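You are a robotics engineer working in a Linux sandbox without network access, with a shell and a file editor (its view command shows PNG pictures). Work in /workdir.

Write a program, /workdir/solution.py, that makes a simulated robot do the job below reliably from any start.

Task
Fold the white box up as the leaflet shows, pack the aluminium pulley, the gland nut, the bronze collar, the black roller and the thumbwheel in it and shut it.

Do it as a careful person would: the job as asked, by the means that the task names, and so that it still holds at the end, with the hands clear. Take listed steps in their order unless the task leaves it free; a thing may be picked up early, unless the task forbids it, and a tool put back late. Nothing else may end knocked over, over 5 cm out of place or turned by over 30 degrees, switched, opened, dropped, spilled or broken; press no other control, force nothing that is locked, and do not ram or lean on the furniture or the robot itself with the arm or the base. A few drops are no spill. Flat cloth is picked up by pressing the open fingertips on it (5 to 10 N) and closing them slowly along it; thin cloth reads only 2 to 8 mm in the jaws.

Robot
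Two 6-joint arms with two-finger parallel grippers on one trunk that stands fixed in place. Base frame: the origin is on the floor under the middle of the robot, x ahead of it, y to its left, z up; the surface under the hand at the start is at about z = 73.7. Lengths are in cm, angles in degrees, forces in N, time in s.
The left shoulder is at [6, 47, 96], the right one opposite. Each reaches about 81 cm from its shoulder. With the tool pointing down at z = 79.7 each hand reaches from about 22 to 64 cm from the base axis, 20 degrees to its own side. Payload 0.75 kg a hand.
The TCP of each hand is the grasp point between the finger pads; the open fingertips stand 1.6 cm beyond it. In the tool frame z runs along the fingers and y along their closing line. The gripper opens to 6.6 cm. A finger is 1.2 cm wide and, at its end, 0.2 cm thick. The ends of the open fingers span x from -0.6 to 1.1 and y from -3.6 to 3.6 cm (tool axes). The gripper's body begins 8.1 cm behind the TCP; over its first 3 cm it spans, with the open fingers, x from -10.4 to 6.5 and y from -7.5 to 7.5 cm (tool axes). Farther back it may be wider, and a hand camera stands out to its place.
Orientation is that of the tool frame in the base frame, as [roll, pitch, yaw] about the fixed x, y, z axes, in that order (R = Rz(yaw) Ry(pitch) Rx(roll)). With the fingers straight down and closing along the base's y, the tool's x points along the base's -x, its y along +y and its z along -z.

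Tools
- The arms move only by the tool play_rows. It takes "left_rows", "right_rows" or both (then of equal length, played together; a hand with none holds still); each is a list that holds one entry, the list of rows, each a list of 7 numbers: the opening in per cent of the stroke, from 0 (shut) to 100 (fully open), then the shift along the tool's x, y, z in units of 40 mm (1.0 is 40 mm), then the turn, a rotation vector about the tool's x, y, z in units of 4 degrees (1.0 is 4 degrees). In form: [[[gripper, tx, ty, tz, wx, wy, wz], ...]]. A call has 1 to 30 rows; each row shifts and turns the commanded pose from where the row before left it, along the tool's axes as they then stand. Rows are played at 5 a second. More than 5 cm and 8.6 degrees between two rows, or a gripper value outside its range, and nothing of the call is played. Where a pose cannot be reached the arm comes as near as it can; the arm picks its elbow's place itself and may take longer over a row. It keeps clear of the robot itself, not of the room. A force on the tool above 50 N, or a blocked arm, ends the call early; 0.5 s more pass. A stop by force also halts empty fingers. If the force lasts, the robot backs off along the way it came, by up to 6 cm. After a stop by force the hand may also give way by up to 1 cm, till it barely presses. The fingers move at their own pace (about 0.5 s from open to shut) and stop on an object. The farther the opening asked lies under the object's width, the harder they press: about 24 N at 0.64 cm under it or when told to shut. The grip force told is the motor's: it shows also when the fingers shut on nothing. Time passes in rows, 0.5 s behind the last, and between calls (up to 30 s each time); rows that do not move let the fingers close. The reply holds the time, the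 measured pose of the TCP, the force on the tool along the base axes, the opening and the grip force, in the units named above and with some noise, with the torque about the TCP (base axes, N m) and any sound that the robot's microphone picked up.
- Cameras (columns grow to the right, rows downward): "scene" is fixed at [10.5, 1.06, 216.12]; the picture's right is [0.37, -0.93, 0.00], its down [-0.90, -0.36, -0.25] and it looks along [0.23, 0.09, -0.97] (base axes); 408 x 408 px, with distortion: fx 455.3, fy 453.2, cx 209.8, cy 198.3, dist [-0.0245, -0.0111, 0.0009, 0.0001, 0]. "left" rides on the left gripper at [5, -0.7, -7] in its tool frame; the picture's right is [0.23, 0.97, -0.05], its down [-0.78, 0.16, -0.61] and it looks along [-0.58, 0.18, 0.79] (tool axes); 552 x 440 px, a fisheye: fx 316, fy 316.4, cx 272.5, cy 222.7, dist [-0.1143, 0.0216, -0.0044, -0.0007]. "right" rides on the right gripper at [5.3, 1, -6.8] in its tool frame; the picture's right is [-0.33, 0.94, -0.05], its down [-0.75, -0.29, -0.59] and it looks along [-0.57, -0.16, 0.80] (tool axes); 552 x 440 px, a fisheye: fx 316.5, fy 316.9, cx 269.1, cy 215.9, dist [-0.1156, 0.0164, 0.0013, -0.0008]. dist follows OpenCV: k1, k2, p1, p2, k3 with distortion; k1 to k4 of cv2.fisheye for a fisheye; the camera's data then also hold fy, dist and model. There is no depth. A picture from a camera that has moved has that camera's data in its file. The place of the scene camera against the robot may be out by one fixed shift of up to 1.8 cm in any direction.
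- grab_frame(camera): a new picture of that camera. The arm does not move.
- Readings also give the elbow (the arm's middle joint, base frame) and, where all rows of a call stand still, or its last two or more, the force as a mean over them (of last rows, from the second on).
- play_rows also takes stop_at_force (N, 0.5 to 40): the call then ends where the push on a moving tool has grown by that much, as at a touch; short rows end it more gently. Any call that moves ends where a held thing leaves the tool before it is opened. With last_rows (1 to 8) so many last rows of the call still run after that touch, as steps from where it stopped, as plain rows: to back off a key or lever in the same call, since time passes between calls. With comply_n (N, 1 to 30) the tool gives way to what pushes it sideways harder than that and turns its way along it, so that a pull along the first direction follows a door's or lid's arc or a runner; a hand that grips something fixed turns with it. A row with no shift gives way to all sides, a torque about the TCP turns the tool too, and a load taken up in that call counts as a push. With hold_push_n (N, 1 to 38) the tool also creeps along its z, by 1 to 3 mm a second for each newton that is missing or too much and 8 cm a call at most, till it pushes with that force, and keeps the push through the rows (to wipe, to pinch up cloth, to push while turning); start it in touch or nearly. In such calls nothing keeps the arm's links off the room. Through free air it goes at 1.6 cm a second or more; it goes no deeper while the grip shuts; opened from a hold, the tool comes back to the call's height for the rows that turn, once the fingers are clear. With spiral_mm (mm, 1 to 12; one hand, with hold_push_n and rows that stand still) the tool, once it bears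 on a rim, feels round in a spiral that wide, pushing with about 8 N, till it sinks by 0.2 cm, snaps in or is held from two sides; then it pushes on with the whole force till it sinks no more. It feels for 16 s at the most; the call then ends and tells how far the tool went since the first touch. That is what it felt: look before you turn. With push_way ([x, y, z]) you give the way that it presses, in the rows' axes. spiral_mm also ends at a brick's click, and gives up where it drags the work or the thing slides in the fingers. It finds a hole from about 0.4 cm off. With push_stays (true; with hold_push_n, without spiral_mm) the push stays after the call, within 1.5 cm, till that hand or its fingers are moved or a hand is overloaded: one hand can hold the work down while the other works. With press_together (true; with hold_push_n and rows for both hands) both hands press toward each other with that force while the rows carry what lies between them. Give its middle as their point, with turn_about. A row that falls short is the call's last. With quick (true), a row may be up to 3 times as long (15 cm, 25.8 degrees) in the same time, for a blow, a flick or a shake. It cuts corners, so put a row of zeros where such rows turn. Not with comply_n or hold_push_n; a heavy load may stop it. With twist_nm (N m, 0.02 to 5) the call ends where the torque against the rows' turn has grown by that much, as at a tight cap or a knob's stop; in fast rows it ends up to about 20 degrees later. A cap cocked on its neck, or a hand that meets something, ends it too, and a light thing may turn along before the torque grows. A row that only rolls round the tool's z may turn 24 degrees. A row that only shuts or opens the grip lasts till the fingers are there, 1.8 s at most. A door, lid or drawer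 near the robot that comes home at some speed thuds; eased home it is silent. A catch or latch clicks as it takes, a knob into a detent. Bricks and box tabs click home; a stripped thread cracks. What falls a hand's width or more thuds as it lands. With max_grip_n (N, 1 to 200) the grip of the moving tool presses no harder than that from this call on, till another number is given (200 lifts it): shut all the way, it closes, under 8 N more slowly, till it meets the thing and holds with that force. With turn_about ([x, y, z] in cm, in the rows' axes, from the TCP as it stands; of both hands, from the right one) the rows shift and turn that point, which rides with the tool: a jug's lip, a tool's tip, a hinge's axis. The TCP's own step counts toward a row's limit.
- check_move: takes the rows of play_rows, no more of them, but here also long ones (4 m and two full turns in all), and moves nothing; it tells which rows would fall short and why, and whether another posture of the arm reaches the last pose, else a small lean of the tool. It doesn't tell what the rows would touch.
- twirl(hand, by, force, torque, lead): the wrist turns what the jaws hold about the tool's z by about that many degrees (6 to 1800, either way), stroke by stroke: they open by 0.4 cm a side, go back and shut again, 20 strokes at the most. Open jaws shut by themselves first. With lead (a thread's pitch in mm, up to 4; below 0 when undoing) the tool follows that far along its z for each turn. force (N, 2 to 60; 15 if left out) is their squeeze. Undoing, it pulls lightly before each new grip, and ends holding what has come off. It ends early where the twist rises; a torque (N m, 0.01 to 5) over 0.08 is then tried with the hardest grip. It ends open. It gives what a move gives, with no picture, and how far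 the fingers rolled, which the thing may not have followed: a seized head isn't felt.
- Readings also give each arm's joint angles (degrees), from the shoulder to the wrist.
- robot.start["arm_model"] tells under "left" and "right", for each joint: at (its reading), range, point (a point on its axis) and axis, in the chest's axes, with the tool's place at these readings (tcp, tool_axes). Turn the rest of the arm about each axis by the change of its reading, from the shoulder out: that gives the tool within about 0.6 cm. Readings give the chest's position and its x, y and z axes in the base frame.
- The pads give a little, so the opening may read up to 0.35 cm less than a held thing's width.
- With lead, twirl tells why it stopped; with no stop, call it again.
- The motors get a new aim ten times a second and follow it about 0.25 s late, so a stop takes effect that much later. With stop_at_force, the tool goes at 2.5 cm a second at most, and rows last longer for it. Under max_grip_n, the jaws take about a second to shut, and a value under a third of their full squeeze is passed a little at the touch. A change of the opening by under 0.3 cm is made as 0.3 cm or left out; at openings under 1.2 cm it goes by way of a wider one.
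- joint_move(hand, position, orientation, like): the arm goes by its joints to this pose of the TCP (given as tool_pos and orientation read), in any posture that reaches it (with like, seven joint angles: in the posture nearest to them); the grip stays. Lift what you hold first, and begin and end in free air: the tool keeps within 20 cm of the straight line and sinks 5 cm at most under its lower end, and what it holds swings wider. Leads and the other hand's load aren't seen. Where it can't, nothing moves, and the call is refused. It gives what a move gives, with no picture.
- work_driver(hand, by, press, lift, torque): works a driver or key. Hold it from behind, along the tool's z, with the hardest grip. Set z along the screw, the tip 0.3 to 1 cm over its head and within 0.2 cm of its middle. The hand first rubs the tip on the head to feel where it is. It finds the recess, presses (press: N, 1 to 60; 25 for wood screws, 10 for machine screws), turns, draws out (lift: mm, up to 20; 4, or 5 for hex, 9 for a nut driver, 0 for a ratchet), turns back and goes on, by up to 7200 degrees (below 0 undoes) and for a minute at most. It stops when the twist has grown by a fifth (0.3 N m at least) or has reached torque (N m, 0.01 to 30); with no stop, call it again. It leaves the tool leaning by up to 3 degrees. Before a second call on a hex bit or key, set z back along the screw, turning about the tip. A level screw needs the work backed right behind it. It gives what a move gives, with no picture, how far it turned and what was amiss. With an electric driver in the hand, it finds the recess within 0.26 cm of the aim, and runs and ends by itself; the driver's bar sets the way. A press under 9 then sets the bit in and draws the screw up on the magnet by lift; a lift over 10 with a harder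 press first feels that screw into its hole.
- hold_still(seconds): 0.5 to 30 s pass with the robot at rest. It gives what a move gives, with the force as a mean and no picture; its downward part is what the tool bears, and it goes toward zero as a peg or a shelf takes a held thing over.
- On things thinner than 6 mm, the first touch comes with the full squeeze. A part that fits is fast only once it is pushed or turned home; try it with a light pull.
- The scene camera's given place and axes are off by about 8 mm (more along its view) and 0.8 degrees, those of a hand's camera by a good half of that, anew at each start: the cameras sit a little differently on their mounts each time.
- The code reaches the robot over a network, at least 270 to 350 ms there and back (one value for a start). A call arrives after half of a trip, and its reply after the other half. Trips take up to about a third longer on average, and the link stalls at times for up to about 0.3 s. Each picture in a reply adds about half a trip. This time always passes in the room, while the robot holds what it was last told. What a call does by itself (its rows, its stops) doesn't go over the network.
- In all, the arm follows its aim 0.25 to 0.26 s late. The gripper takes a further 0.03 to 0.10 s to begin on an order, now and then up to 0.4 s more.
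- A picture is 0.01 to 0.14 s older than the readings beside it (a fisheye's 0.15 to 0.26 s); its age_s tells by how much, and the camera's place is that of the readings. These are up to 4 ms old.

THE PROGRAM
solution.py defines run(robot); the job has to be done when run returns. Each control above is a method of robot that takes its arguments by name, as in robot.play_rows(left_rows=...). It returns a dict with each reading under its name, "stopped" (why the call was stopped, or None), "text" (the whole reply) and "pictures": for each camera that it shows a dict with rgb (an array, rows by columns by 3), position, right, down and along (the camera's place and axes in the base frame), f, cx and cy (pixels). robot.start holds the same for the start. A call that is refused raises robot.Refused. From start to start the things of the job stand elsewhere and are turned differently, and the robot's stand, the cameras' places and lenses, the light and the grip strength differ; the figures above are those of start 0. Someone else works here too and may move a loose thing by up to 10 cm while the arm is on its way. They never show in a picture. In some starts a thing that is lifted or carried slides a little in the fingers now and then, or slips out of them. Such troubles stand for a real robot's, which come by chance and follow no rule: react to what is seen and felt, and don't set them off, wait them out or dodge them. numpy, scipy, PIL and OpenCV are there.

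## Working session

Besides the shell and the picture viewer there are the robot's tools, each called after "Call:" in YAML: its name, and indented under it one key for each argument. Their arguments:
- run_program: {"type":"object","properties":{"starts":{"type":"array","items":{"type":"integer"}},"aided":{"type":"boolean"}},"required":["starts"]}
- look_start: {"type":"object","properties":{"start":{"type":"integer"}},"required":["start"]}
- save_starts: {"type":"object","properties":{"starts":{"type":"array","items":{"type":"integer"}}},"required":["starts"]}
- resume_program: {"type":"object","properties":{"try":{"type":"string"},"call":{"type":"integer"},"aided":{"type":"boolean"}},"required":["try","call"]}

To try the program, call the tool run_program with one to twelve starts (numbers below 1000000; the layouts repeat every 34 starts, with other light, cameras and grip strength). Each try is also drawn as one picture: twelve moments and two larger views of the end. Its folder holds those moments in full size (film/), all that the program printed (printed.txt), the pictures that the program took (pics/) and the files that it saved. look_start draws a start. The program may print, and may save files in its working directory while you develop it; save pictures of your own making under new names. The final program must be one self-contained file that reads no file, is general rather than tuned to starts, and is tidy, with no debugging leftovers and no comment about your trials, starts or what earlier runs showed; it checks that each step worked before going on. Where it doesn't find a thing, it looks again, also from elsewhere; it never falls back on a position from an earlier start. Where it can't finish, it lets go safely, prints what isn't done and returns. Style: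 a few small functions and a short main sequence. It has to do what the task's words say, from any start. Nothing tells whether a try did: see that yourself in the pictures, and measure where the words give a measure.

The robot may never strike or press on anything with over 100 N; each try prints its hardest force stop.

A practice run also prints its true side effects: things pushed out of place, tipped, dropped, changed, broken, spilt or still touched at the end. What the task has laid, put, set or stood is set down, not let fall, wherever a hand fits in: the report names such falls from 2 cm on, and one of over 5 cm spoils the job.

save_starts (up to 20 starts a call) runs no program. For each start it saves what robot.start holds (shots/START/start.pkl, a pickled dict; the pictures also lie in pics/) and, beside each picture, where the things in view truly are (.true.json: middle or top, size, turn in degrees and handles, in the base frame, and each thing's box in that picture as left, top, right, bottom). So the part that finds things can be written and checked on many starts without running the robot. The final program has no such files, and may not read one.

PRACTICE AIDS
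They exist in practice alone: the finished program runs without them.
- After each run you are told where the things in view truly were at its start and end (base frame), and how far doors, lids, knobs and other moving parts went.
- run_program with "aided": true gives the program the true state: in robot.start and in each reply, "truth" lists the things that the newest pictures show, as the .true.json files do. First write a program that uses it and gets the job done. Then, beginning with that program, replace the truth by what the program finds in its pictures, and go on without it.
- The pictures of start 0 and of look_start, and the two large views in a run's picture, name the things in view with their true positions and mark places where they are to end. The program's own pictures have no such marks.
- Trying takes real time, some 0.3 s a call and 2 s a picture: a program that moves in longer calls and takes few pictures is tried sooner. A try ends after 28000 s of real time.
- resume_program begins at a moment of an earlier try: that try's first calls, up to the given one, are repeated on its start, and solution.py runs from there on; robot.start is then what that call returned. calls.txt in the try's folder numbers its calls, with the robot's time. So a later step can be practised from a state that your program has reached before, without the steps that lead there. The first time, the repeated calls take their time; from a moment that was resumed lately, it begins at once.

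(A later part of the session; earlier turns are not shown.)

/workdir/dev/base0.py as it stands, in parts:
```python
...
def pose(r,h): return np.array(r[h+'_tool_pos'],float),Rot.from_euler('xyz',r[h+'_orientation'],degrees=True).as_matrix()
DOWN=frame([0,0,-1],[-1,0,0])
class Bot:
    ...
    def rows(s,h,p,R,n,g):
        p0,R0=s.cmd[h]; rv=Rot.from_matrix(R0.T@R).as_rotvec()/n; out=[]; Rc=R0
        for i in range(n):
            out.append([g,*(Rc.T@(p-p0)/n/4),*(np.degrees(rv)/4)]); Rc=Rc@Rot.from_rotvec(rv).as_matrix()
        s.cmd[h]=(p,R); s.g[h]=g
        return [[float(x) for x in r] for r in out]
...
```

View /workdir/tmp/a.png

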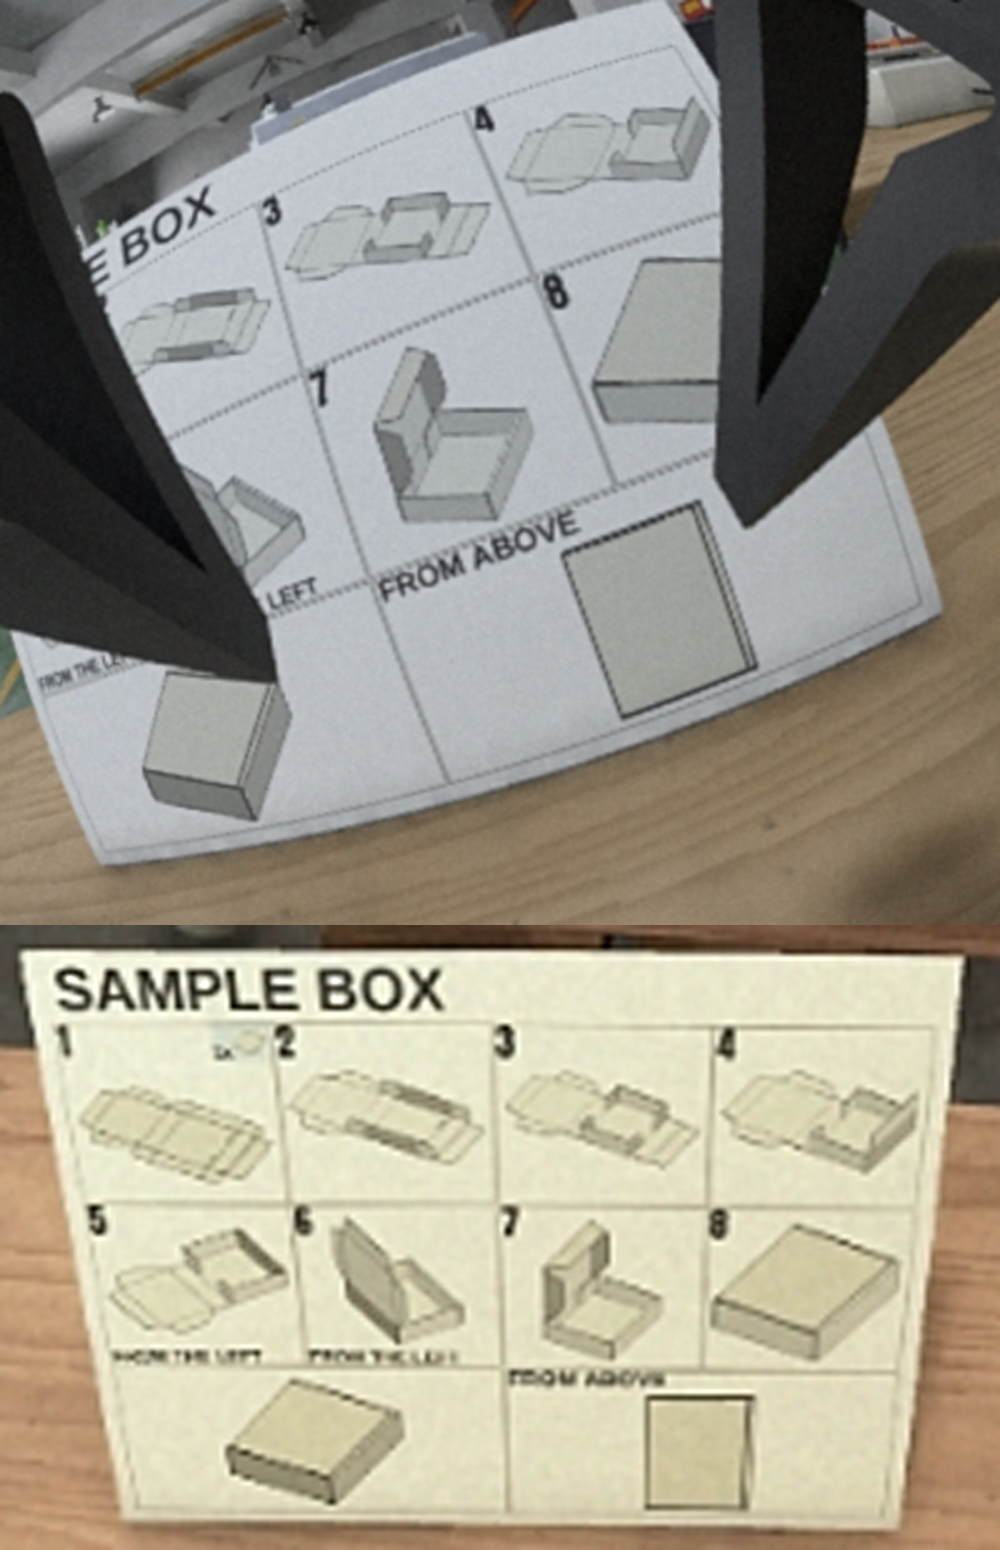

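```bash
cd /workdir && cat > dev/kin.py <<'E'
SIGN = {'left': -1.0, 'right': 1.0}
def rx(a): c,s=np.cos(a),np.sin(a); return np.array([[1,0,0],[0,c,-s],[0,s,c]])
def ry(a): c,s=np.cos(a),np.sin(a); return np.array([[c,0,s],[0,1,0],[-s,0,c]])
def rz(a): c,s=np.cos(a),np.sin(a); return np.array([[c,-s,0],[s,c,0],[0,0,1]])
UP=np.array([5.955,0,30.0]); FORE=30.0; HAND=19.97
TOOL=np.array([[0,0,1.],[0,1,0],[-1,0,0]])
def shoulder(h): return np.array([6,-47*SIGN[h],96.0])
def fk(h,q):
    s=SIGN[h]
    R=rz(s*q[0])@ry(q[1]); p=shoulder(h)+R@UP
    R=R@ry(q[2]-np.pi/2); p=p+R[:,0]*FORE
    R=R@rx(s*q[3])@ry(q[4])@rx(s*q[5])
    return p+R[:,0]*HAND,R@TOOL
def ik(h,p,R):
    s=SIGN[h]; w=p-R[:,2]*HAND-shoulder(h); r=np.hypot(w[0],w[1]); d=np.hypot(r,w[2]); U=np.linalg.norm(UP); off=np.arctan2(UP[0],UP[2])
    if d>U+FORE-0.05: return None
    a=np.arccos((U*U+d*d-FORE**2)/(2*U*d)); e=np.pi-np.arccos((U*U+FORE**2-d*d)/(2*U*FORE))
    q=[s*np.arctan2(w[1],w[0]),np.arctan2(r,w[2])-a-off,e+off]
    M=(rz(s*q[0])@ry(q[1]+q[2]-np.pi/2)).T@R@TOOL.T
    q4=np.arctan2(M[1,0],-M[2,0]); q5=np.arccos(np.clip(M[0,0],-1,1)); q6=np.arctan2(M[0,1],M[0,2])
    return np.array(q+[s*q4,q5,s*q6])
def joints(r,h): return np.radians(np.delete(r[h+'_joint angles'],2))
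E
cat dev/base0.py dev/kin.py > tmp/t.py; cat >> tmp/t.py <<'E'
import json,os
np.set_printoptions(precision=3)
th=[]
for s in range(34):
    st=pickle.load(open(f'shots/{s}/start.pkl','rb'))
    T={t['name']:t for t in json.load(open(f'shots/{s}/pics/000_scene.true.json'))['things']}
    th.append([T['white box']['foot_top_z'][0],T['white box']['centre'][2],T['white box']['foot_top_z'][1],T['white box inside']['top'][2],T['gland nut']['foot_top_z'][0],T['white box back wall']['pivot'][2] if 'white box back wall' in T else np.nan])
    for h in SIGN:
        m=st['arm_model'][h]; q=np.radians(np.delete(m['at'],2)); p,R=fk(h,q)
        if s<5: print(s,h,R.T@(p-[0,0,96]-m['tcp']),np.abs(R.T-m['tool_axes']).max().round(4),np.degrees(ik(h,*pose(st,h))-q), pose(st,h)[0])
    print(s,pose(st,'left')[0],pose(st,'right')[0],st['right_orientation'],st['chest position']) if s in(4,14,27,13) else 0
th=np.array(th); print(np.nanmean(th-th[:,:1],0))
E
python3 tmp/t.py
```

```text
0 left [ 0.012 -0.005 -0.001] 0.0009 [-0.004  0.003 -0.023  0.02  -0.025  0.046] [37.7  17.84 98.06]
0 right [0.006 0.005 0.001] 0.0009 [ 0.009 -0.066  0.073 -0.037 -0.056  0.012] [ 32.52 -13.76 103.94]
1 left [ 0.011  0.    -0.002] 0.0007 [ 0.004  0.014 -0.038 -0.011  0.032  0.045] [ 28.35   5.63 106.72]
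1 right [ 0.002 -0.005 -0.003] 0.0009 [-0.016  0.043 -0.072  0.021  0.015 -0.011] [ 36.23 -20.74 104.96]
2 left [ 0.011 -0.002 -0.001] 0.0009 [-0.002 -0.009 -0.003 -0.013 -0.037  0.015] [ 28.52   4.65 104.16]
2 right [ 0.005 -0.002 -0.007] 0.0009 [-0.007 -0.049  0.078 -0.013 -0.106  0.013] [ 35.52 -21.88  98.56]
3 left [ 0.008 -0.004 -0.001] 0.0009 [ 0.008 -0.07   0.147 -0.063 -0.098  0.011] [ 35.09   3.34 102.03]
3 right [0.01 0.   0.  ] 0.0009 [ 0.007 -0.042  0.079 -0.026 -0.133  0.055] [ 45.4  -32.91  96.85]
4 left [ 0.009  0.003 -0.007] 0.0009 [ 0.011  0.032 -0.035 -0.064  0.003  0.07 ] [ 33.84  10.38 104.16]
4 right [ 0.008 -0.002 -0.004] 0.0009 [ 0.    -0.012  0.042  0.02  -0.067  0.064] [ 30.95 -73.25 101.27]
4 [ 33.84  10.38 104.16] [ 30.95 -73.25 101.27] [179.0, -1.1, 179.7] [0.0, -0.0, 96.01]
13 [ 33.7   10.47 101.52] [ 45.59 -31.45  97.97] [-179.7, -1.2, -179.8] [-0.01, -0.0, 95.99]
14 [ 34.77   5.89 101.38] [ 28.84 -75.06 103.96] [179.3, -0.7, 179.8] [-0.0, -0.01, 96.03]
27 [28.48 -3.52 93.55] [ 33.85 -44.25 103.64] [-179.8, -1.1, 179.9] [-0.0, -0.01, 96.0]
[0.    0.141 0.3   0.3   0.    0.141]
```

```bash
cd /workdir && cat > dev/e2.py <<'E'
def aim(h,p,tilt,side,roll):
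    d=np.asarray(p,float)-shoulder(h); az=np.arctan2(d[1],d[0])
    return rz(az)@rx(np.radians(side))@ry(-np.radians(tilt))@DOWN@rz(np.radians(roll))
def jgo(b,h,p,R,g=None):
    g=b.g[h] if g is None else g
    q0=ik(h,*b.cmd[h]); q1=ik(h,p,R)
    n=int(max(2,np.ceil(np.abs(q1-q0).sum()/np.radians(8)*0.7)))
    while True:
        save=b.cmd[h]; rows=[]
        for i in range(1,n+1): rows+=b.rows(h,*fk(h,q0+(q1-q0)*i/n),1,g)
        a=np.array(rows)
        if np.linalg.norm(a[:,1:4],axis=1).max()<1.2 and np.linalg.norm(a[:,4:],axis=1).max()<2.1: break
        b.cmd[h]=save; n+=2
    rows+=[[g,0,0,0,0,0,0]]*2
    for k in range(0,len(rows),30): b.last=b.r.play_rows(**{h+'_rows':[rows[k:k+30]]})
    pm,Rm=pose(b.last,h)
    print(h,'t',b.last['time_s'],'cmd',p,'err',pm-p,np.degrees(Rot.from_matrix(Rm@R.T).as_rotvec()),'F',b.last[h+'_ft_force'],b.last['stopped'])
def run(robot):
    b=Bot(robot); log=[]
    box=[t for t in robot.start['truth'] if t['name']=='white box'][0]; c=np.array(box['centre'])
    park={h:(np.array([32,-42*SIGN[h],104.]),DOWN) for h in SIGN}
    for h in SIGN:
        r=robot.joint_move(hand=h,position=list(park[h][0]),orientation=[180,0,180]); b.cmd[h]=park[h]
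        print(pose(r,h)[0],r[h+'_orientation'])
    log.append(('scene',None,None,robot.grab_frame(camera='scene')['pictures']['scene']))
    rng=np.random.default_rng(1)
    for h in SIGN:
        k=0
        while k<18:
            p=c+[rng.uniform(-10,8),rng.uniform(-10,14),rng.uniform(9,22)]
            R=aim(h,p,rng.uniform(0,60),rng.uniform(-30,30),rng.uniform(-130,130))
            q=ik(h,p,R)
            if q is None or abs(q[5])>2.9 or q[4]<0.3 or abs(q[3])>1.5 or q[2]<0.5: continue
            al=R@[-0.58,0,0.8]; o=p+R@[5,0,-7]
            if al[2]>-0.5: continue
            g=o+al*(c[2]-o[2])/al[2]
            if np.linalg.norm(g-c)>14: continue
            q0=ik(h,*b.cmd[h])
            if min(fk(h,q0+(q-q0)*t)[0][2] for t in np.linspace(0,1,10))<c[2]+6: continue
            jgo(b,h,p,R,[100,100,0,50][k%4]); k+=1
            log.append((h,{a:v for a,v in b.last.items() if a not in('truth','text')},b.cmd[h],robot.grab_frame(camera=h)['pictures'][h]))
        jgo(b,h,*park[h])
    pickle.dump((box,log),open('log.pkl','wb'))
E
cat dev/base0.py dev/kin.py dev/e2.py > solution.py
```

```text
(no output)
```

Call:
run_program:
  starts: [0,2,10]
  aided: true

```text
start 0: the program ran to its end; ended at 214 s after 79 calls; force stops 0; side effects: none; picture: runs/005_start0/film.png
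truly, at the start (base frame, cm): white box middle [41.6, 4.1, 73.8], turned 7.0 degrees; aluminium pulley middle [50.1, -24.2, 74.6], turned -140.0 degrees; white box inside top [41.6, 4.3, 74.0], turned 7.0 degrees; gland nut middle [44.2, -33.2, 74.6], turned 104.0 degrees; bronze collar middle [39.8, 51.4, 74.7], turned -133.0 degrees; black roller middle [59.6, -29.4, 74.6], turned 151.0 degrees; thumbwheel middle [25.9, 40.6, 74.5], turned 42.0 degrees; white box back wall middle [40.3, 14.8, 73.8], turned to -0.0 degrees (shut 90.0, open 0.0); white box lid middle [39.0, 24.9, 73.8], turned to 0.0 degrees (shut 90.0, open 0.0); white box left back ear middle [27.7, 13.1, 73.8], turned to 0.0 degrees (shut 90.0, open 0.0); white box left lid wing middle [27.4, 23.8, 73.8], turned to 0.0 degrees (shut 90.0, open 0.0); white box right back ear middle [52.9, 16.3, 73.8], turned to 0.0 degrees (shut 90.0, open 0.0); white box right lid wing middle [50.6, 26.7, 73.8], turned to 0.0 degrees (shut 90.0, open 0.0); white box lid flap middle [37.8, 34.6, 73.8], turned to 0.0 degrees (shut 90.0, open 0.0); white box left side middle [29.0, 2.5, 73.8], turned to 0.0 degrees (shut 90.0, open 0.0); white box left front ear middle [30.4, -8.1, 73.8], turned to -0.0 degrees (shut 90.0, open 0.0)
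truly, at the end (base frame, cm): white box middle [41.6, 4.1, 73.8], turned 7.0 degrees; aluminium pulley middle [50.1, -24.2, 74.6], turned -140.0 degrees; white box inside top [41.6, 4.3, 74.0], turned 7.0 degrees; gland nut middle [44.2, -33.2, 74.6], turned 104.0 degrees; black roller middle [59.6, -29.4, 74.6], turned 151.0 degrees; thumbwheel middle [25.9, 40.6, 74.5], turned 42.0 degrees; white box lid flap middle [37.8, 34.6, 73.8], turned to 0.0 degrees (shut 90.0, open 0.0); white box lid middle [39.0, 24.9, 73.8], turned to 0.0 degrees (shut 90.0, open 0.0); white box left lid wing middle [27.4, 23.8, 73.8], turned to 0.0 degrees (shut 90.0, open 0.0); white box right lid wing middle [50.6, 26.7, 73.8], turned to 0.0 degrees (shut 90.0, open 0.0); white box back wall middle [40.3, 14.8, 73.8], turned to -0.0 degrees (shut 90.0, open 0.0); white box left back ear middle [27.7, 13.1, 73.8], turned to 0.0 degrees (shut 90.0, open 0.0); white box inner wall middle [43.7, -12.2, 73.8], turned to -0.0 degrees (shut 90.0, open 0.0); white box right back ear middle [52.9, 16.3, 73.8], turned to 0.0 degrees (shut 90.0, open 0.0)
truly, parts that move: white box back wall turns from 90 (shut) to 0 (open) degrees: -0 at the start, -0 to -0 on the way, -0 at the end; white box lid turns from 90 (shut) to 0 (open) degrees: 0 at the start, 0 to 0 on the way, 0 at the end; white box left back ear turns from 90 (shut) to 0 (open) degrees: 0 at the start, 0 to 0 on the way, 0 at the end; white box left lid wing turns from 90 (shut) to 0 (open) degrees: 0 at the start, 0 to 0 on the way, 0 at the end; white box right back ear turns from 90 (shut) to 0 (open) degrees: 0 at the start, 0 to 0 on the way, 0 at the end; white box right lid wing turns from 90 (shut) to 0 (open) degrees: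 0 at the start, 0 to 0 on the way, 0 at the end; white box lid flap turns from 90 (shut) to 0 (open) degrees: 0 at the start, 0 to 0 on the way, 0 at the end; white box left side turns from 90 (shut) to 0 (open) degrees: 0 at the start, 0 to 0 on the way, 0 at the end
26  1.3  -0.07] F [-9.8, 15.2, 0.6] None
left t 98.8 cmd [33.44  6.67 93.93] err [-0.28  0.03 -1.43] [ 1.51  0.94 -1.1 ] F [8.4, -7.8, -2.3] None
left t 105.9 cmd [45.28 -2.1  85.39] err [-0.18  0.62 -1.29] [1.27 1.26 0.58] F [-12.9, 17.0, 0.1] None
left t 110.2 cmd [35.54  8.49 89.69] err [ 0.03  0.29 -1.36] [ 1.5   1.15 -0.19] F [6.6, -9.6, -2.7] None
left t 116.1 cmd [ 32.  42. 104.] err [ 0.16 -0.1  -0.38] [ 0.3  0.8 -0.6] F [7.3, -2.3, 3.3] None
right t 122.9 cmd [35.51  6.03 84.07] err [-0.32 -0.68 -1.25] [-1.28  0.71  0.41] F [-6.6, -11.3, 2.3] None
right t 127.2 cmd [36.96  3.39 84.98] err [-0.57 -0.33 -1.14] [-1.05  1.07  0.03] F [-13.8, -16.3, 0.1] None
right t 130.2 cmd [42.51 -0.74 91.85] err [-0.42 -0.1  -2.53] [-1.93  1.84 -0.34] F [11.3, 14.1, -0.9] None
right t 135.8 cmd [31.7   6.38 92.24] err [ 0.02 -0.44 -2.29] [-1.99  0.68  0.01] F [7.4, 10.8, -3.8] None
right t 142.6 cmd [39.49 -4.77 85.98] err [-0.67 -0.37 -0.98] [-0.74  0.93 -0.18] F [-7.8, -10.0, 1.1] None
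right t 149.9 cmd [32.3  12.54 85.92] err [ 0.13 -0.6  -1.41] [-1.49  0.46 -0.12] F [-9.6, -21.2, 0.5] None
right t 153.3 cmd [47.02  1.67 85.5 ] err [-0.48 -0.43 -2.79] [-2.02  1.99 -0.19] F [10.7, 14.1, -4.1] None
right t 156.9 cmd [37.65  5.74 85.4 ] err [-0.06 -0.57 -1.26] [-1.26  0.94 -0.61] F [-11.6, -13.9, 1.0] None
right t 160.3 cmd [38.99  6.57 87.69] err [-0.05 -0.59 -2.69] [-2.3   1.94 -0.6 ] F [11.4, 14.4, -3.0] None
right t 164.4 cmd [32.53  3.26 90.85] err [-0.51 -0.2  -1.21] [-1.57  0.8  -0.18] F [-10.0, -13.2, -0.1] None
right t 170.1 cmd [42.    9.77 88.14] err [ 0.01 -0.7  -2.93] [-2.41  1.52 -0.36] F [11.1, 14.3, -4.3] None
right t 176.2 cmd [32.07 -2.54 86.65] err [ 0.03 -0.46 -1.84] [-1.7   0.92 -0.66] F [5.9, 9.4, -3.9] None
right t 181.1 cmd [34.52 -3.46 87.39] err [-0.68 -0.51 -1.84] [-2.07  1.2   0.56] F [-1.1, -1.3, -2.8] None
right t 185.6 cmd [38.04  5.98 86.98] err [-0.01 -0.64 -1.38] [-1.3   0.82 -0.23] F [-10.7, -19.7, -0.6] None
right t 191.6 cmd [41.56  3.45 91.35] err [-0.52 -0.16 -2.76] [-2.12  1.54  0.02] F [7.7, 10.9, -2.8] None
right t 197.6 cmd [41.52 -1.45 83.98] err [-0.57 -0.29 -2.21] [-1.68  1.54  0.75] F [12.2, 13.6, -3.1] None
right t 203.4 cmd [35.72  5.37 87.3 ] err [-0.06 -0.57 -1.32] [-1.04  0.92 -0.74] F [-9.4, -20.6, -0.7] None
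right t 209.3 cmd [33.48 -4.44 86.88] err [-0.43 -0.3  -1.96] [-2.23  1.12  0.76] F [7.0, 13.2, -2.5] None
right t 214.2 cmd [ 32. -42. 104.] err [ 0.05  0.04 -0.58] [-0.2  0.7  0. ] F [7.3, 2.9, 3.1] None

start 2: the program ran to its end; ended at 212 s after 81 calls; force stops 0; side effects: none; picture: runs/005_start2/film.png
truly, at the start (base frame, cm): white box middle [43.5, -9.0, 73.6], turned 3.0 degrees; aluminium pulley middle [35.1, 35.2, 74.3], turned -86.0 degrees; white box inside top [43.5, -8.8, 73.7], turned 3.0 degrees; gland nut middle [46.6, -33.7, 74.3], turned 94.0 degrees; bronze collar middle [60.1, 27.3, 74.4], turned 71.0 degrees; black roller middle [39.0, -37.5, 74.3], turned 106.0 degrees; thumbwheel middle [32.3, -27.4, 74.3], turned 126.0 degrees; white box left front ear middle [31.5, -20.5, 73.6], turned to -0.0 degrees (shut 90.0, open 0.0); white box wall top middle [44.3, -22.6, 73.6], turned to -0.0 degrees (shut 90.0, open 0.0); white box front wall middle [44.1, -19.7, 73.6], turned to -0.0 degrees (shut 90.0, open 0.0); white box inner wall middle [44.5, -25.4, 73.6], turned to -0.0 degrees (shut 90.0, open 0.0); white box left side middle [30.8, -9.7, 73.6], turned to 0.0 degrees (shut 90.0, open 0.0); white box left back ear middle [30.2, 0.9, 73.6], turned to 0.0 degrees (shut 90.0, open 0.0); white box left lid wing middle [30.6, 11.5, 73.6], turned to 0.0 degrees (shut 90.0, open 0.0); white box right front ear middle [56.8, -19.0, 73.6], turned to -0.0 degrees (shut 90.0, open 0.0); white box back wall middle [42.9, 1.7, 73.6], turned to -0.0 degrees (shut 90.0, open 0.0)
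truly, at the end (base frame, cm): white box middle [43.5, -9.0, 73.6], turned 3.0 degrees; aluminium pulley middle [35.1, 35.2, 74.3], turned -86.0 degrees; white box inside top [43.5, -8.8, 73.7], turned 3.0 degrees; gland nut middle [46.6, -33.7, 74.3], turned 94.0 degrees; bronze collar middle [60.1, 27.3, 74.4], turned 71.0 degrees; black roller middle [39.0, -37.5, 74.3], turned 106.0 degrees; thumbwheel middle [32.3, -27.4, 74.3], turned 126.0 degrees; white box inner wall middle [44.5, -25.4, 73.6], turned to -0.0 degrees (shut 90.0, open 0.0); white box left front ear middle [31.5, -20.5, 73.6], turned to -0.0 degrees (shut 90.0, open 0.0); white box lid flap middle [41.7, 21.6, 73.6], turned to 0.0 degrees (shut 90.0, open 0.0); white box wall top middle [44.3, -22.6, 73.6], turned to -0.0 degrees (shut 90.0, open 0.0); white box front wall middle [44.1, -19.7, 73.6], turned to -0.0 degrees (shut 90.0, open 0.0); white box left lid wing middle [30.6, 11.5, 73.6], turned to 0.0 degrees (shut 90.0, open 0.0); white box lid middle [42.3, 11.9, 73.6], turned to 0.0 degrees (shut 90.0, open 0.0); white box left side middle [30.8, -9.7, 73.6], turned to 0.0 degrees (shut 90.0, open 0.0)
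truly, parts that move: white box left front ear turns from 90 (shut) to 0 (open) degrees: -0 at the start, -0 to -0 on the way, -0 at the end; white box wall top turns from 90 (shut) to 0 (open) degrees: -0 at the start, -0 to -0 on the way, -0 at the end; white box front wall turns from 90 (shut) to 0 (open) degrees: -0 at the start, -0 to -0 on the way, -0 at the end; white box inner wall turns from 90 (shut) to 0 (open) degrees: -0 at the start, -0 to -0 on the way, -0 at the end; white box left side turns from 90 (shut) to 0 (open) degrees: 0 at the start, 0 to 0 on the way, 0 at the end; white box left back ear turns from 90 (shut) to 0 (open) degrees: 0 at the start, 0 to 0 on the way, 0 at the end; white box left lid wing turns from 90 (shut) to 0 (open) degrees: 0 at the start, 0 to 0 on the way, 0 at the end; white box right front ear turns from 90 (shut) to 0 (open) degrees: -0 at the start, -0 to -0 on the way, -0 at the end
92 1.26 0.15] F [8.0, -7.2, -5.4] None
left t 93.5 cmd [35.34 -6.43 93.73] err [-0.45  0.28 -1.26] [ 1.36  0.22 -0.68] F [-10.0, 11.1, -1.5] None
left t 102.0 cmd [37.41 -7.07 83.87] err [ 0.17  0.58 -0.94] [0.77 0.43 0.58] F [-0.3, 3.2, 3.0] None
left t 105.7 cmd [41.79 -2.48 93.81] err [-0.39  0.36 -2.84] [ 2.72  1.79 -0.53] F [0.6, -0.5, -5.8] None
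left t 112.4 cmd [ 32.  42. 104.] err [ 0.13 -0.12 -0.49] [ 0.2  1.  -0.5] F [7.0, -1.2, 1.8] None
right t 118.5 cmd [ 47.92 -11.01  87.02] err [-0.35 -0.52 -1.05] [-1.02  1.21 -0.29] F [-11.5, -10.9, 0.9] None
right t 124.5 cmd [43.28 -4.01 90.17] err [-0.1  -0.53 -1.16] [-1.34  0.84  0.12] F [-12.8, -14.4, -2.0] None
right t 128.5 cmd [36.05 -4.72 93.25] err [-0.31 -0.07 -1.8 ] [-1.56  1.02  0.8 ] F [10.7, 10.5, -1.2] None
right t 132.1 cmd [41.6   3.18 83.53] err [-0.07 -0.74 -1.31] [-1.39  1.08 -0.68] F [-14.8, -15.4, 2.6] None
right t 136.1 cmd [35.44 -1.36 87.04] err [-0.14 -0.54 -2.02] [-2.01  1.24 -0.47] F [3.1, 6.8, -2.4] None
right t 143.0 cmd [37.11 -3.45 86.05] err [-0.34 -0.27 -1.87] [-1.68  1.28  0.06] F [5.7, 10.8, -4.2] None
right t 146.6 cmd [ 41.39 -17.87  85.78] err [-0.32 -0.23 -1.46] [-1.31  1.24  0.4 ] F [7.1, 8.2, -3.0] None
right t 153.6 cmd [34.2  -0.56 85.72] err [-0.14 -0.67 -1.01] [-1.29  0.59  0.39] F [-6.9, -10.6, 0.9] None
right t 158.6 cmd [43.29 -3.19 84.09] err [-0.48 -0.37 -1.21] [-1.39  1.06 -0.2 ] F [-13.1, -10.6, 1.1] None
right t 162.3 cmd [41.68 -4.58 83.88] err [-0.53 -0.29 -2.09] [-1.48  1.92  0.26] F [10.8, 10.1, -4.9] None
right t 166.8 cmd [42.11  3.1  85.9 ] err [-0.14 -0.53 -1.32] [-0.94  0.6   0.17] F [-13.9, -14.6, 0.3] None
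right t 172.0 cmd [ 48.92 -11.43  85.3 ] err [-0.39 -0.07 -1.92] [-1.55  1.83  0.52] F [9.6, 8.3, -4.4] None
right t 181.3 cmd [47.98 -3.31 90.53] err [-0.21 -0.49 -1.2 ] [-1.02  1.   -0.62] F [-10.9, -15.3, -1.4] None
right t 187.5 cmd [ 34.33 -13.44  89.85] err [ 0.05 -0.37 -1.18] [-1.55  1.08 -0.13] F [6.1, 9.1, -2.6] None
right t 193.8 cmd [39.55 -7.36 85.2 ] err [-0.57 -0.31 -0.83] [-0.97  0.59  0.69] F [-7.1, -5.9, 1.7] None
right t 197.0 cmd [40.89 -6.53 87.49] err [-0.2  -0.42 -1.76] [-1.45  1.76 -0.41] F [7.3, 6.6, -3.0] None
right t 200.9 cmd [34.43 -9.84 90.65] err [-0.48 -0.3  -0.82] [-1.02  1.08  0.11] F [-9.5, -6.5, -0.2] None
right t 205.3 cmd [42.23 -8.24 84.51] err [-0.28 -0.63 -0.82] [-1.07  1.14  0.29] F [-9.7, -9.4, 1.2] None
right t 211.7 cmd [ 32. -42. 104.] err [ 0.09  0.14 -0.46] [0.1 0.8 0.1] F [7.8, 3.0, 2.6] None

start 10: the program ran to its end; ended at 222 s after 80 calls; force stops 0; side effects: none; picture: runs/005_start10/film.png
truly, at the start (base frame, cm): white box middle [43.3, 2.2, 73.2], turned 0.0 degrees; aluminium pulley middle [31.8, 33.6, 74.0], turned -11.0 degrees; white box inside top [43.3, 2.4, 73.4], turned 0.0 degrees; gland nut middle [35.7, -20.8, 74.0], turned 179.0 degrees; bronze collar middle [32.6, 43.3, 74.1], turned -45.0 degrees; black roller middle [51.7, -25.6, 74.0], turned 5.0 degrees; thumbwheel middle [51.8, -33.1, 73.9], turned -58.0 degrees; white box left front ear middle [30.5, -8.5, 73.2], turned to -0.0 degrees (shut 90.0, open 0.0); white box wall top middle [43.2, -11.4, 73.2], turned to -0.0 degrees (shut 90.0, open 0.0); white box inner wall middle [43.2, -14.2, 73.2], turned to -0.0 degrees (shut 90.0, open 0.0); white box front wall middle [43.2, -8.5, 73.2], turned to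 -0.0 degrees (shut 90.0, open 0.0); white box left side middle [30.6, 2.3, 73.2], turned to 0.0 degrees (shut 90.0, open 0.0); white box left back ear middle [30.7, 13.0, 73.2], turned to 0.0 degrees (shut 90.0, open 0.0); white box left lid wing middle [31.8, 23.5, 73.2], turned to 0.0 degrees (shut 90.0, open 0.0); white box back wall middle [43.4, 12.9, 73.2], turned to -0.0 degrees (shut 90.0, open 0.0); white box lid middle [43.4, 23.1, 73.2], turned to 0.0 degrees (shut 90.0, open 0.0)
truly, at the end (base frame, cm): white box middle [43.3, 2.2, 73.2], turned 0.0 degrees; aluminium pulley middle [31.8, 33.6, 74.0], turned -11.0 degrees; white box inside top [43.3, 2.4, 73.4], turned 0.0 degrees; gland nut middle [35.7, -20.8, 74.0], turned 179.0 degrees; bronze collar middle [32.6, 43.3, 74.1], turned -45.0 degrees; black roller middle [51.7, -25.6, 74.0], turned 5.0 degrees; thumbwheel middle [51.8, -33.1, 73.9], turned -58.0 degrees; white box lid flap middle [43.5, 32.9, 73.2], turned to 0.0 degrees (shut 90.0, open 0.0); white box left lid wing middle [31.8, 23.5, 73.2], turned to 0.0 degrees (shut 90.0, open 0.0); white box lid middle [43.4, 23.1, 73.2], turned to 0.0 degrees (shut 90.0, open 0.0); white box left back ear middle [30.7, 13.0, 73.2], turned to 0.0 degrees (shut 90.0, open 0.0); white box right lid wing middle [55.1, 23.4, 73.2], turned to 0.0 degrees (shut 90.0, open 0.0); white box inner wall middle [43.2, -14.2, 73.2], turned to -0.0 degrees (shut 90.0, open 0.0); white box back wall middle [43.4, 12.9, 73.2], turned to -0.0 degrees (shut 90.0, open 0.0); white box wall top middle [43.2, -11.4, 73.2], turned to -0.0 degrees (shut 90.0, open 0.0)
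truly, parts that move: white box left front ear turns from 90 (shut) to 0 (open) degrees: -0 at the start, -0 to -0 on the way, -0 at the end; white box wall top turns from 90 (shut) to 0 (open) degrees: -0 at the start, -0 to -0 on the way, -0 at the end; white box inner wall turns from 90 (shut) to 0 (open) degrees: -0 at the start, -0 to -0 on the way, -0 at the end; white box front wall turns from 90 (shut) to 0 (open) degrees: -0 at the start, -0 to -0 on the way, -0 at the end; white box left side turns from 90 (shut) to 0 (open) degrees: 0 at the start, 0 to 0 on the way, 0 at the end; white box left back ear turns from 90 (shut) to 0 (open) degrees: 0 at the start, 0 to 0 on the way, 0 at the end; white box left lid wing turns from 90 (shut) to 0 (open) degrees: 0 at the start, 0 to 0 on the way, 0 at the end; white box back wall turns from 90 (shut) to 0 (open) degrees: -0 at the start, -0 to -0 on the way, -0 at the end
.44 1.82 0.64] F [10.7, -8.1, -2.9] None
left t 100.3 cmd [47.49  4.25 85.14] err [-0.32  0.54 -1.19] [1.1  1.16 0.07] F [-11.9, 16.3, 1.8] None
left t 107.4 cmd [35.14  4.77 93.33] err [-0.42  0.07 -1.69] [ 1.4   1.24 -0.78] F [6.9, -7.2, -2.7] None
left t 113.5 cmd [37.24  6.59 89.09] err [-0.1   0.52 -1.66] [1.35 1.16 0.49] F [7.5, -9.3, -3.7] None
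left t 119.6 cmd [ 32.  42. 104.] err [ 0.04 -0.16 -0.44] [ 0.31  0.9  -0.9 ] F [8.4, -1.9, 2.4] None
right t 126.4 cmd [37.21  4.13 83.47] err [-0.42 -0.67 -1.26] [-1.49  0.86  0.51] F [-8.3, -10.3, 2.7] None
right t 130.5 cmd [38.66  1.49 84.38] err [-0.52 -0.34 -1.14] [-1.14  0.97 -0.18] F [-13.2, -15.1, 0.4] None
right t 133.3 cmd [35.85  6.48 92.85] err [ 0.02 -0.33 -1.34] [-1.45  0.64  0.23] F [-14.7, -19.0, -2.0] None
right t 137.4 cmd [44.21 -2.64 91.25] err [-0.4  -0.17 -2.39] [-1.85  1.92 -0.28] F [13.0, 12.5, -1.1] None
right t 142.9 cmd [33.4   4.48 91.64] err [-0.02 -0.35 -2.1 ] [-1.8   1.13  0.07] F [8.0, 9.6, -4.1] None
right t 152.6 cmd [36.91  7.75 85.65] err [-0.05 -0.53 -1.31] [-1.08  0.78 -0.68] F [-0.6, -0.9, 1.2] None
right t 157.1 cmd [41.19 -6.67 85.38] err [-0.5  -0.2  -1.95] [-1.72  1.39  0.48] F [8.3, 11.2, -4.0] None
right t 164.1 cmd [34.   10.64 85.32] err [-0.08 -0.74 -1.36] [-1.69  0.73  0.24] F [-9.1, -18.7, 0.9] None
right t 168.8 cmd [41.48  6.62 83.48] err [-0.48 -0.39 -1.43] [-1.57  1.25 -0.22] F [-16.2, -16.9, 2.3] None
right t 174.1 cmd [48.72 -0.23 84.9 ] err [-0.74 -0.26 -2.61] [-1.7   1.94  0.65] F [12.5, 13.8, -4.5] None
right t 180.6 cmd [34.13 -2.24 89.45] err [ 0.05 -0.41 -1.81] [-1.52  1.25 -0.65] F [4.9, 12.9, -3.6] None
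right t 187.2 cmd [39.35  3.84 84.8 ] err [-0.55 -0.43 -1.27] [-1.53  0.9   0.33] F [-10.8, -11.6, 1.7] None
right t 190.5 cmd [40.69  4.67 87.09] err [-0.18 -0.58 -2.56] [-2.02  1.72 -0.28] F [7.6, 8.7, -3.5] None
right t 194.6 cmd [34.23  1.36 90.25] err [-0.39 -0.22 -1.11] [-1.49  0.78 -0.13] F [-10.5, -10.9, -1.3] None
right t 200.1 cmd [43.7   7.87 87.54] err [-0.04 -0.6  -2.74] [-2.    1.59 -0.22] F [11.5, 13.3, -4.3] None
right t 206.2 cmd [33.77 -4.44 86.05] err [-0.05 -0.55 -1.69] [-1.6   1.13 -0.3 ] F [6.2, 10.4, -3.7] None
right t 211.0 cmd [36.22 -5.36 86.79] err [-0.64 -0.48 -1.36] [-1.64  1.05  0.68] F [-3.1, -3.7, -2.5] None
right t 215.5 cmd [39.74  4.08 86.38] err [-0.15 -0.66 -1.28] [-1.32  1.06 -0.24] F [-12.8, -17.9, -0.4] None
right t 221.4 cmd [ 32. -42. 104.] err [ 0.18  0.15 -0.38] [-0.4  1.2 -0.1] F [7.9, 3.4, 2.4] None
```

```bash
cd /workdir; ls runs runs/*start10
```

```text
runs:
002_start1
004_start0
005_start0
005_start10
005_start2

runs/005_start10:
calls.txt
film
film.png
log.pkl
pics
printed.txt
solution.py
```

```bash
cd /workdir && cat > dev/cam.py <<'E'
class Cam:
    """Pinhole or fisheye camera; R holds its right, down and along axes as columns."""
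    def __init__(s,pic):
        s.rgb=pic['rgb']; s.p=np.array(pic['position'],float)
        u,_,vt=np.linalg.svd(np.column_stack([pic['right'],pic['down'],pic['along']])); s.R=u@vt
        s.f=np.array([pic['f'],pic.get('fy',pic['f'])]); s.c=np.array([pic['cx'],pic['cy']]); s.k=np.array(pic.get('dist',np.zeros(5)),float); s.fish=pic.get('model')=='fisheye'
    def pix(s,X):
        if s.fish:
            r=np.hypot(X[...,0],X[...,1])+1e-12; t=np.minimum(np.arctan2(r,X[...,2]),1.5); t2=t*t; k=s.k
            return X[...,:2]*(t*(1+t2*(k[0]+t2*(k[1]+t2*(k[2]+t2*k[3]))))/r)[...,None]*s.f+s.c
        z=np.maximum(X[...,2],1e-3); x=X[...,0]/z; y=X[...,1]/z; r2=np.minimum(x*x+y*y,1.5); k=s.k; g=1+r2*(k[0]+r2*(k[1]+r2*k[4]))
        return np.stack([x*g+2*k[2]*x*y+k[3]*(r2+2*x*x),y*g+k[2]*(r2+2*y*y)+2*k[3]*x*y],-1)*s.f+s.c
    def project(s,P): return s.pix((np.asarray(P,float)-s.p)@s.R)
    def dirs(s,uv):
        uv=np.asarray(uv,float).reshape(-1,1,2); K=np.array([[s.f[0],0,s.c[0]],[0,s.f[1],s.c[1]],[0,0,1]])
        xy=(cv2.fisheye.undistortPoints(uv,K,s.k[:4]) if s.fish else cv2.undistortPoints(uv,K,s.k))[:,0]
        d=np.c_[xy,np.ones(len(xy))]; return d/np.linalg.norm(d,axis=1)[:,None]
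    def hit(s,uv,z):
        d=s.dirs(uv)@s.R.T; return s.p+d*((z-s.p[2])/d[:,2])[:,None]
    def sample(s,P,img=None):
        uv=s.project(P).astype(np.float32); return cv2.remap(s.rgb if img is None else img,uv[...,0],uv[...,1],cv2.INTER_LINEAR)
E
cat dev/base0.py dev/kin.py dev/cam.py > tmp/L.py; cat > tmp/t.py <<'E'
from L import *
box,log=pickle.load(open('runs/005_start10/log.pkl','rb'))
ims=[l[3]['rgb'][...,::-1] for l in log[1:]]
ims=[cv2.putText(cv2.resize(i,None,fx=.5,fy=.5,interpolation=cv2.INTER_AREA),str(k+1),(5,20),0,.6,(0,255,255),2) for k,i in enumerate(ims)]
cv2.imwrite('tmp/a.png',np.vstack([np.hstack(ims[i:i+6]) for i in range(0,36,6)]))
E
python3 tmp/t.py
```

```text
(no output)
```

View /workdir/tmp/a.png

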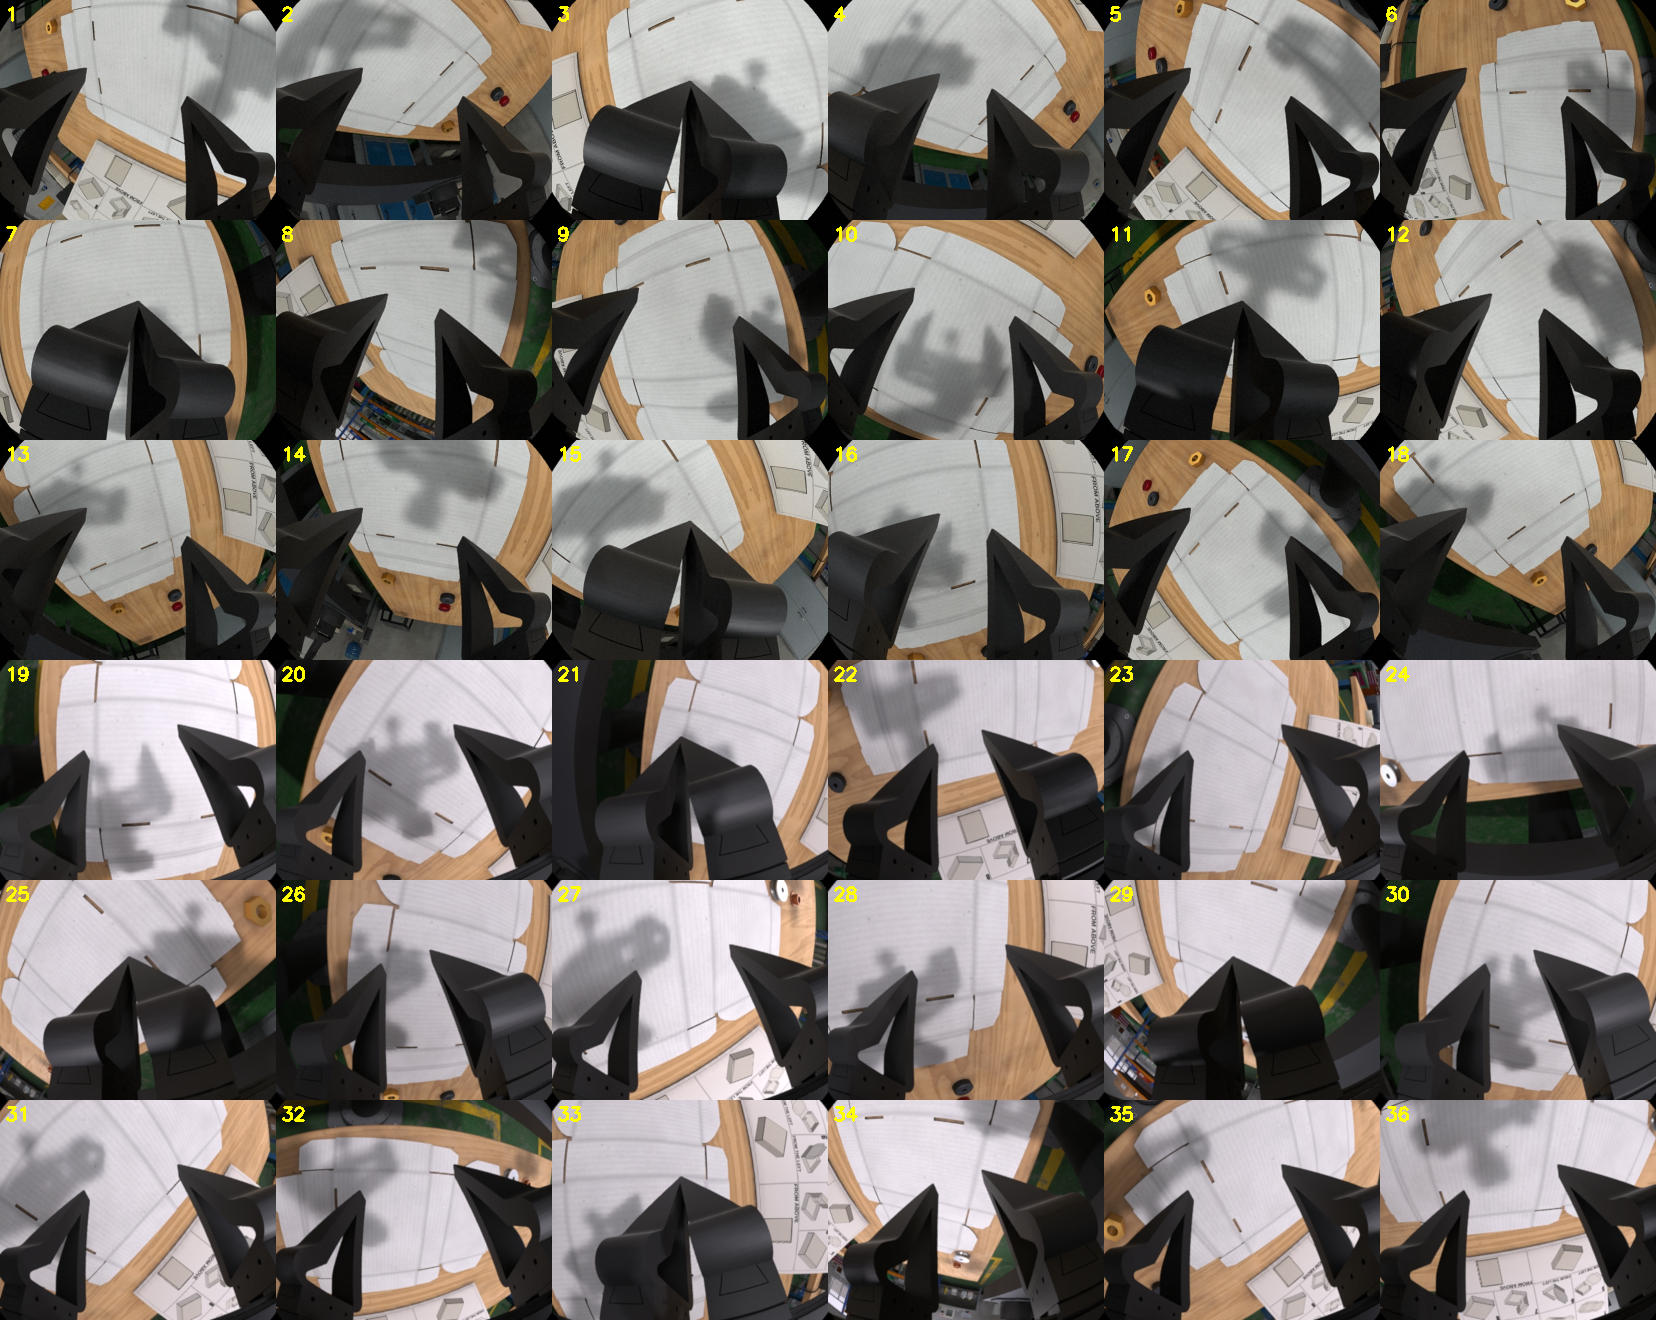

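```bash
cd /workdir && cat > tmp/t.py <<'E'
from L import *
def grid(box,res=0.05,xr=(-17,17),yr=(-21,35)):
    X,Y=np.meshgrid(np.arange(*xr,res),np.arange(*yr,res),indexing='ij')
    P=np.stack([X,Y,0*X+0.15],-1)@rz(np.radians(box['yaw'])).T+box['centre']; return P
out=[]
for s,ks in ((2,[0]),(10,[6])):
  box,log=pickle.load(open(f'runs/005_start{s}/log.pkl','rb'))
  for k in ks:
    im=Cam(log[k][3]).sample(grid(box))[...,::-1].copy()
    for y in range(-20,35,5): cv2.line(im,(int((y+21)*20),0),(int((y+21)*20),12),(255,0,0)); cv2.putText(im,str(y),(int((y+21)*20),24),0,.4,(255,0,0))
    for x in range(-15,17,5): cv2.line(im,(0,int((x+17)*20)),(12,int((x+17)*20)),(255,0,0)); cv2.putText(im,str(x),(12,int((x+17)*20)),0,.4,(255,0,0))
    out.append(im)
cv2.imwrite('tmp/a.png',np.vstack(out))
E
python3 tmp/t.py
```

```text
(no output)
```

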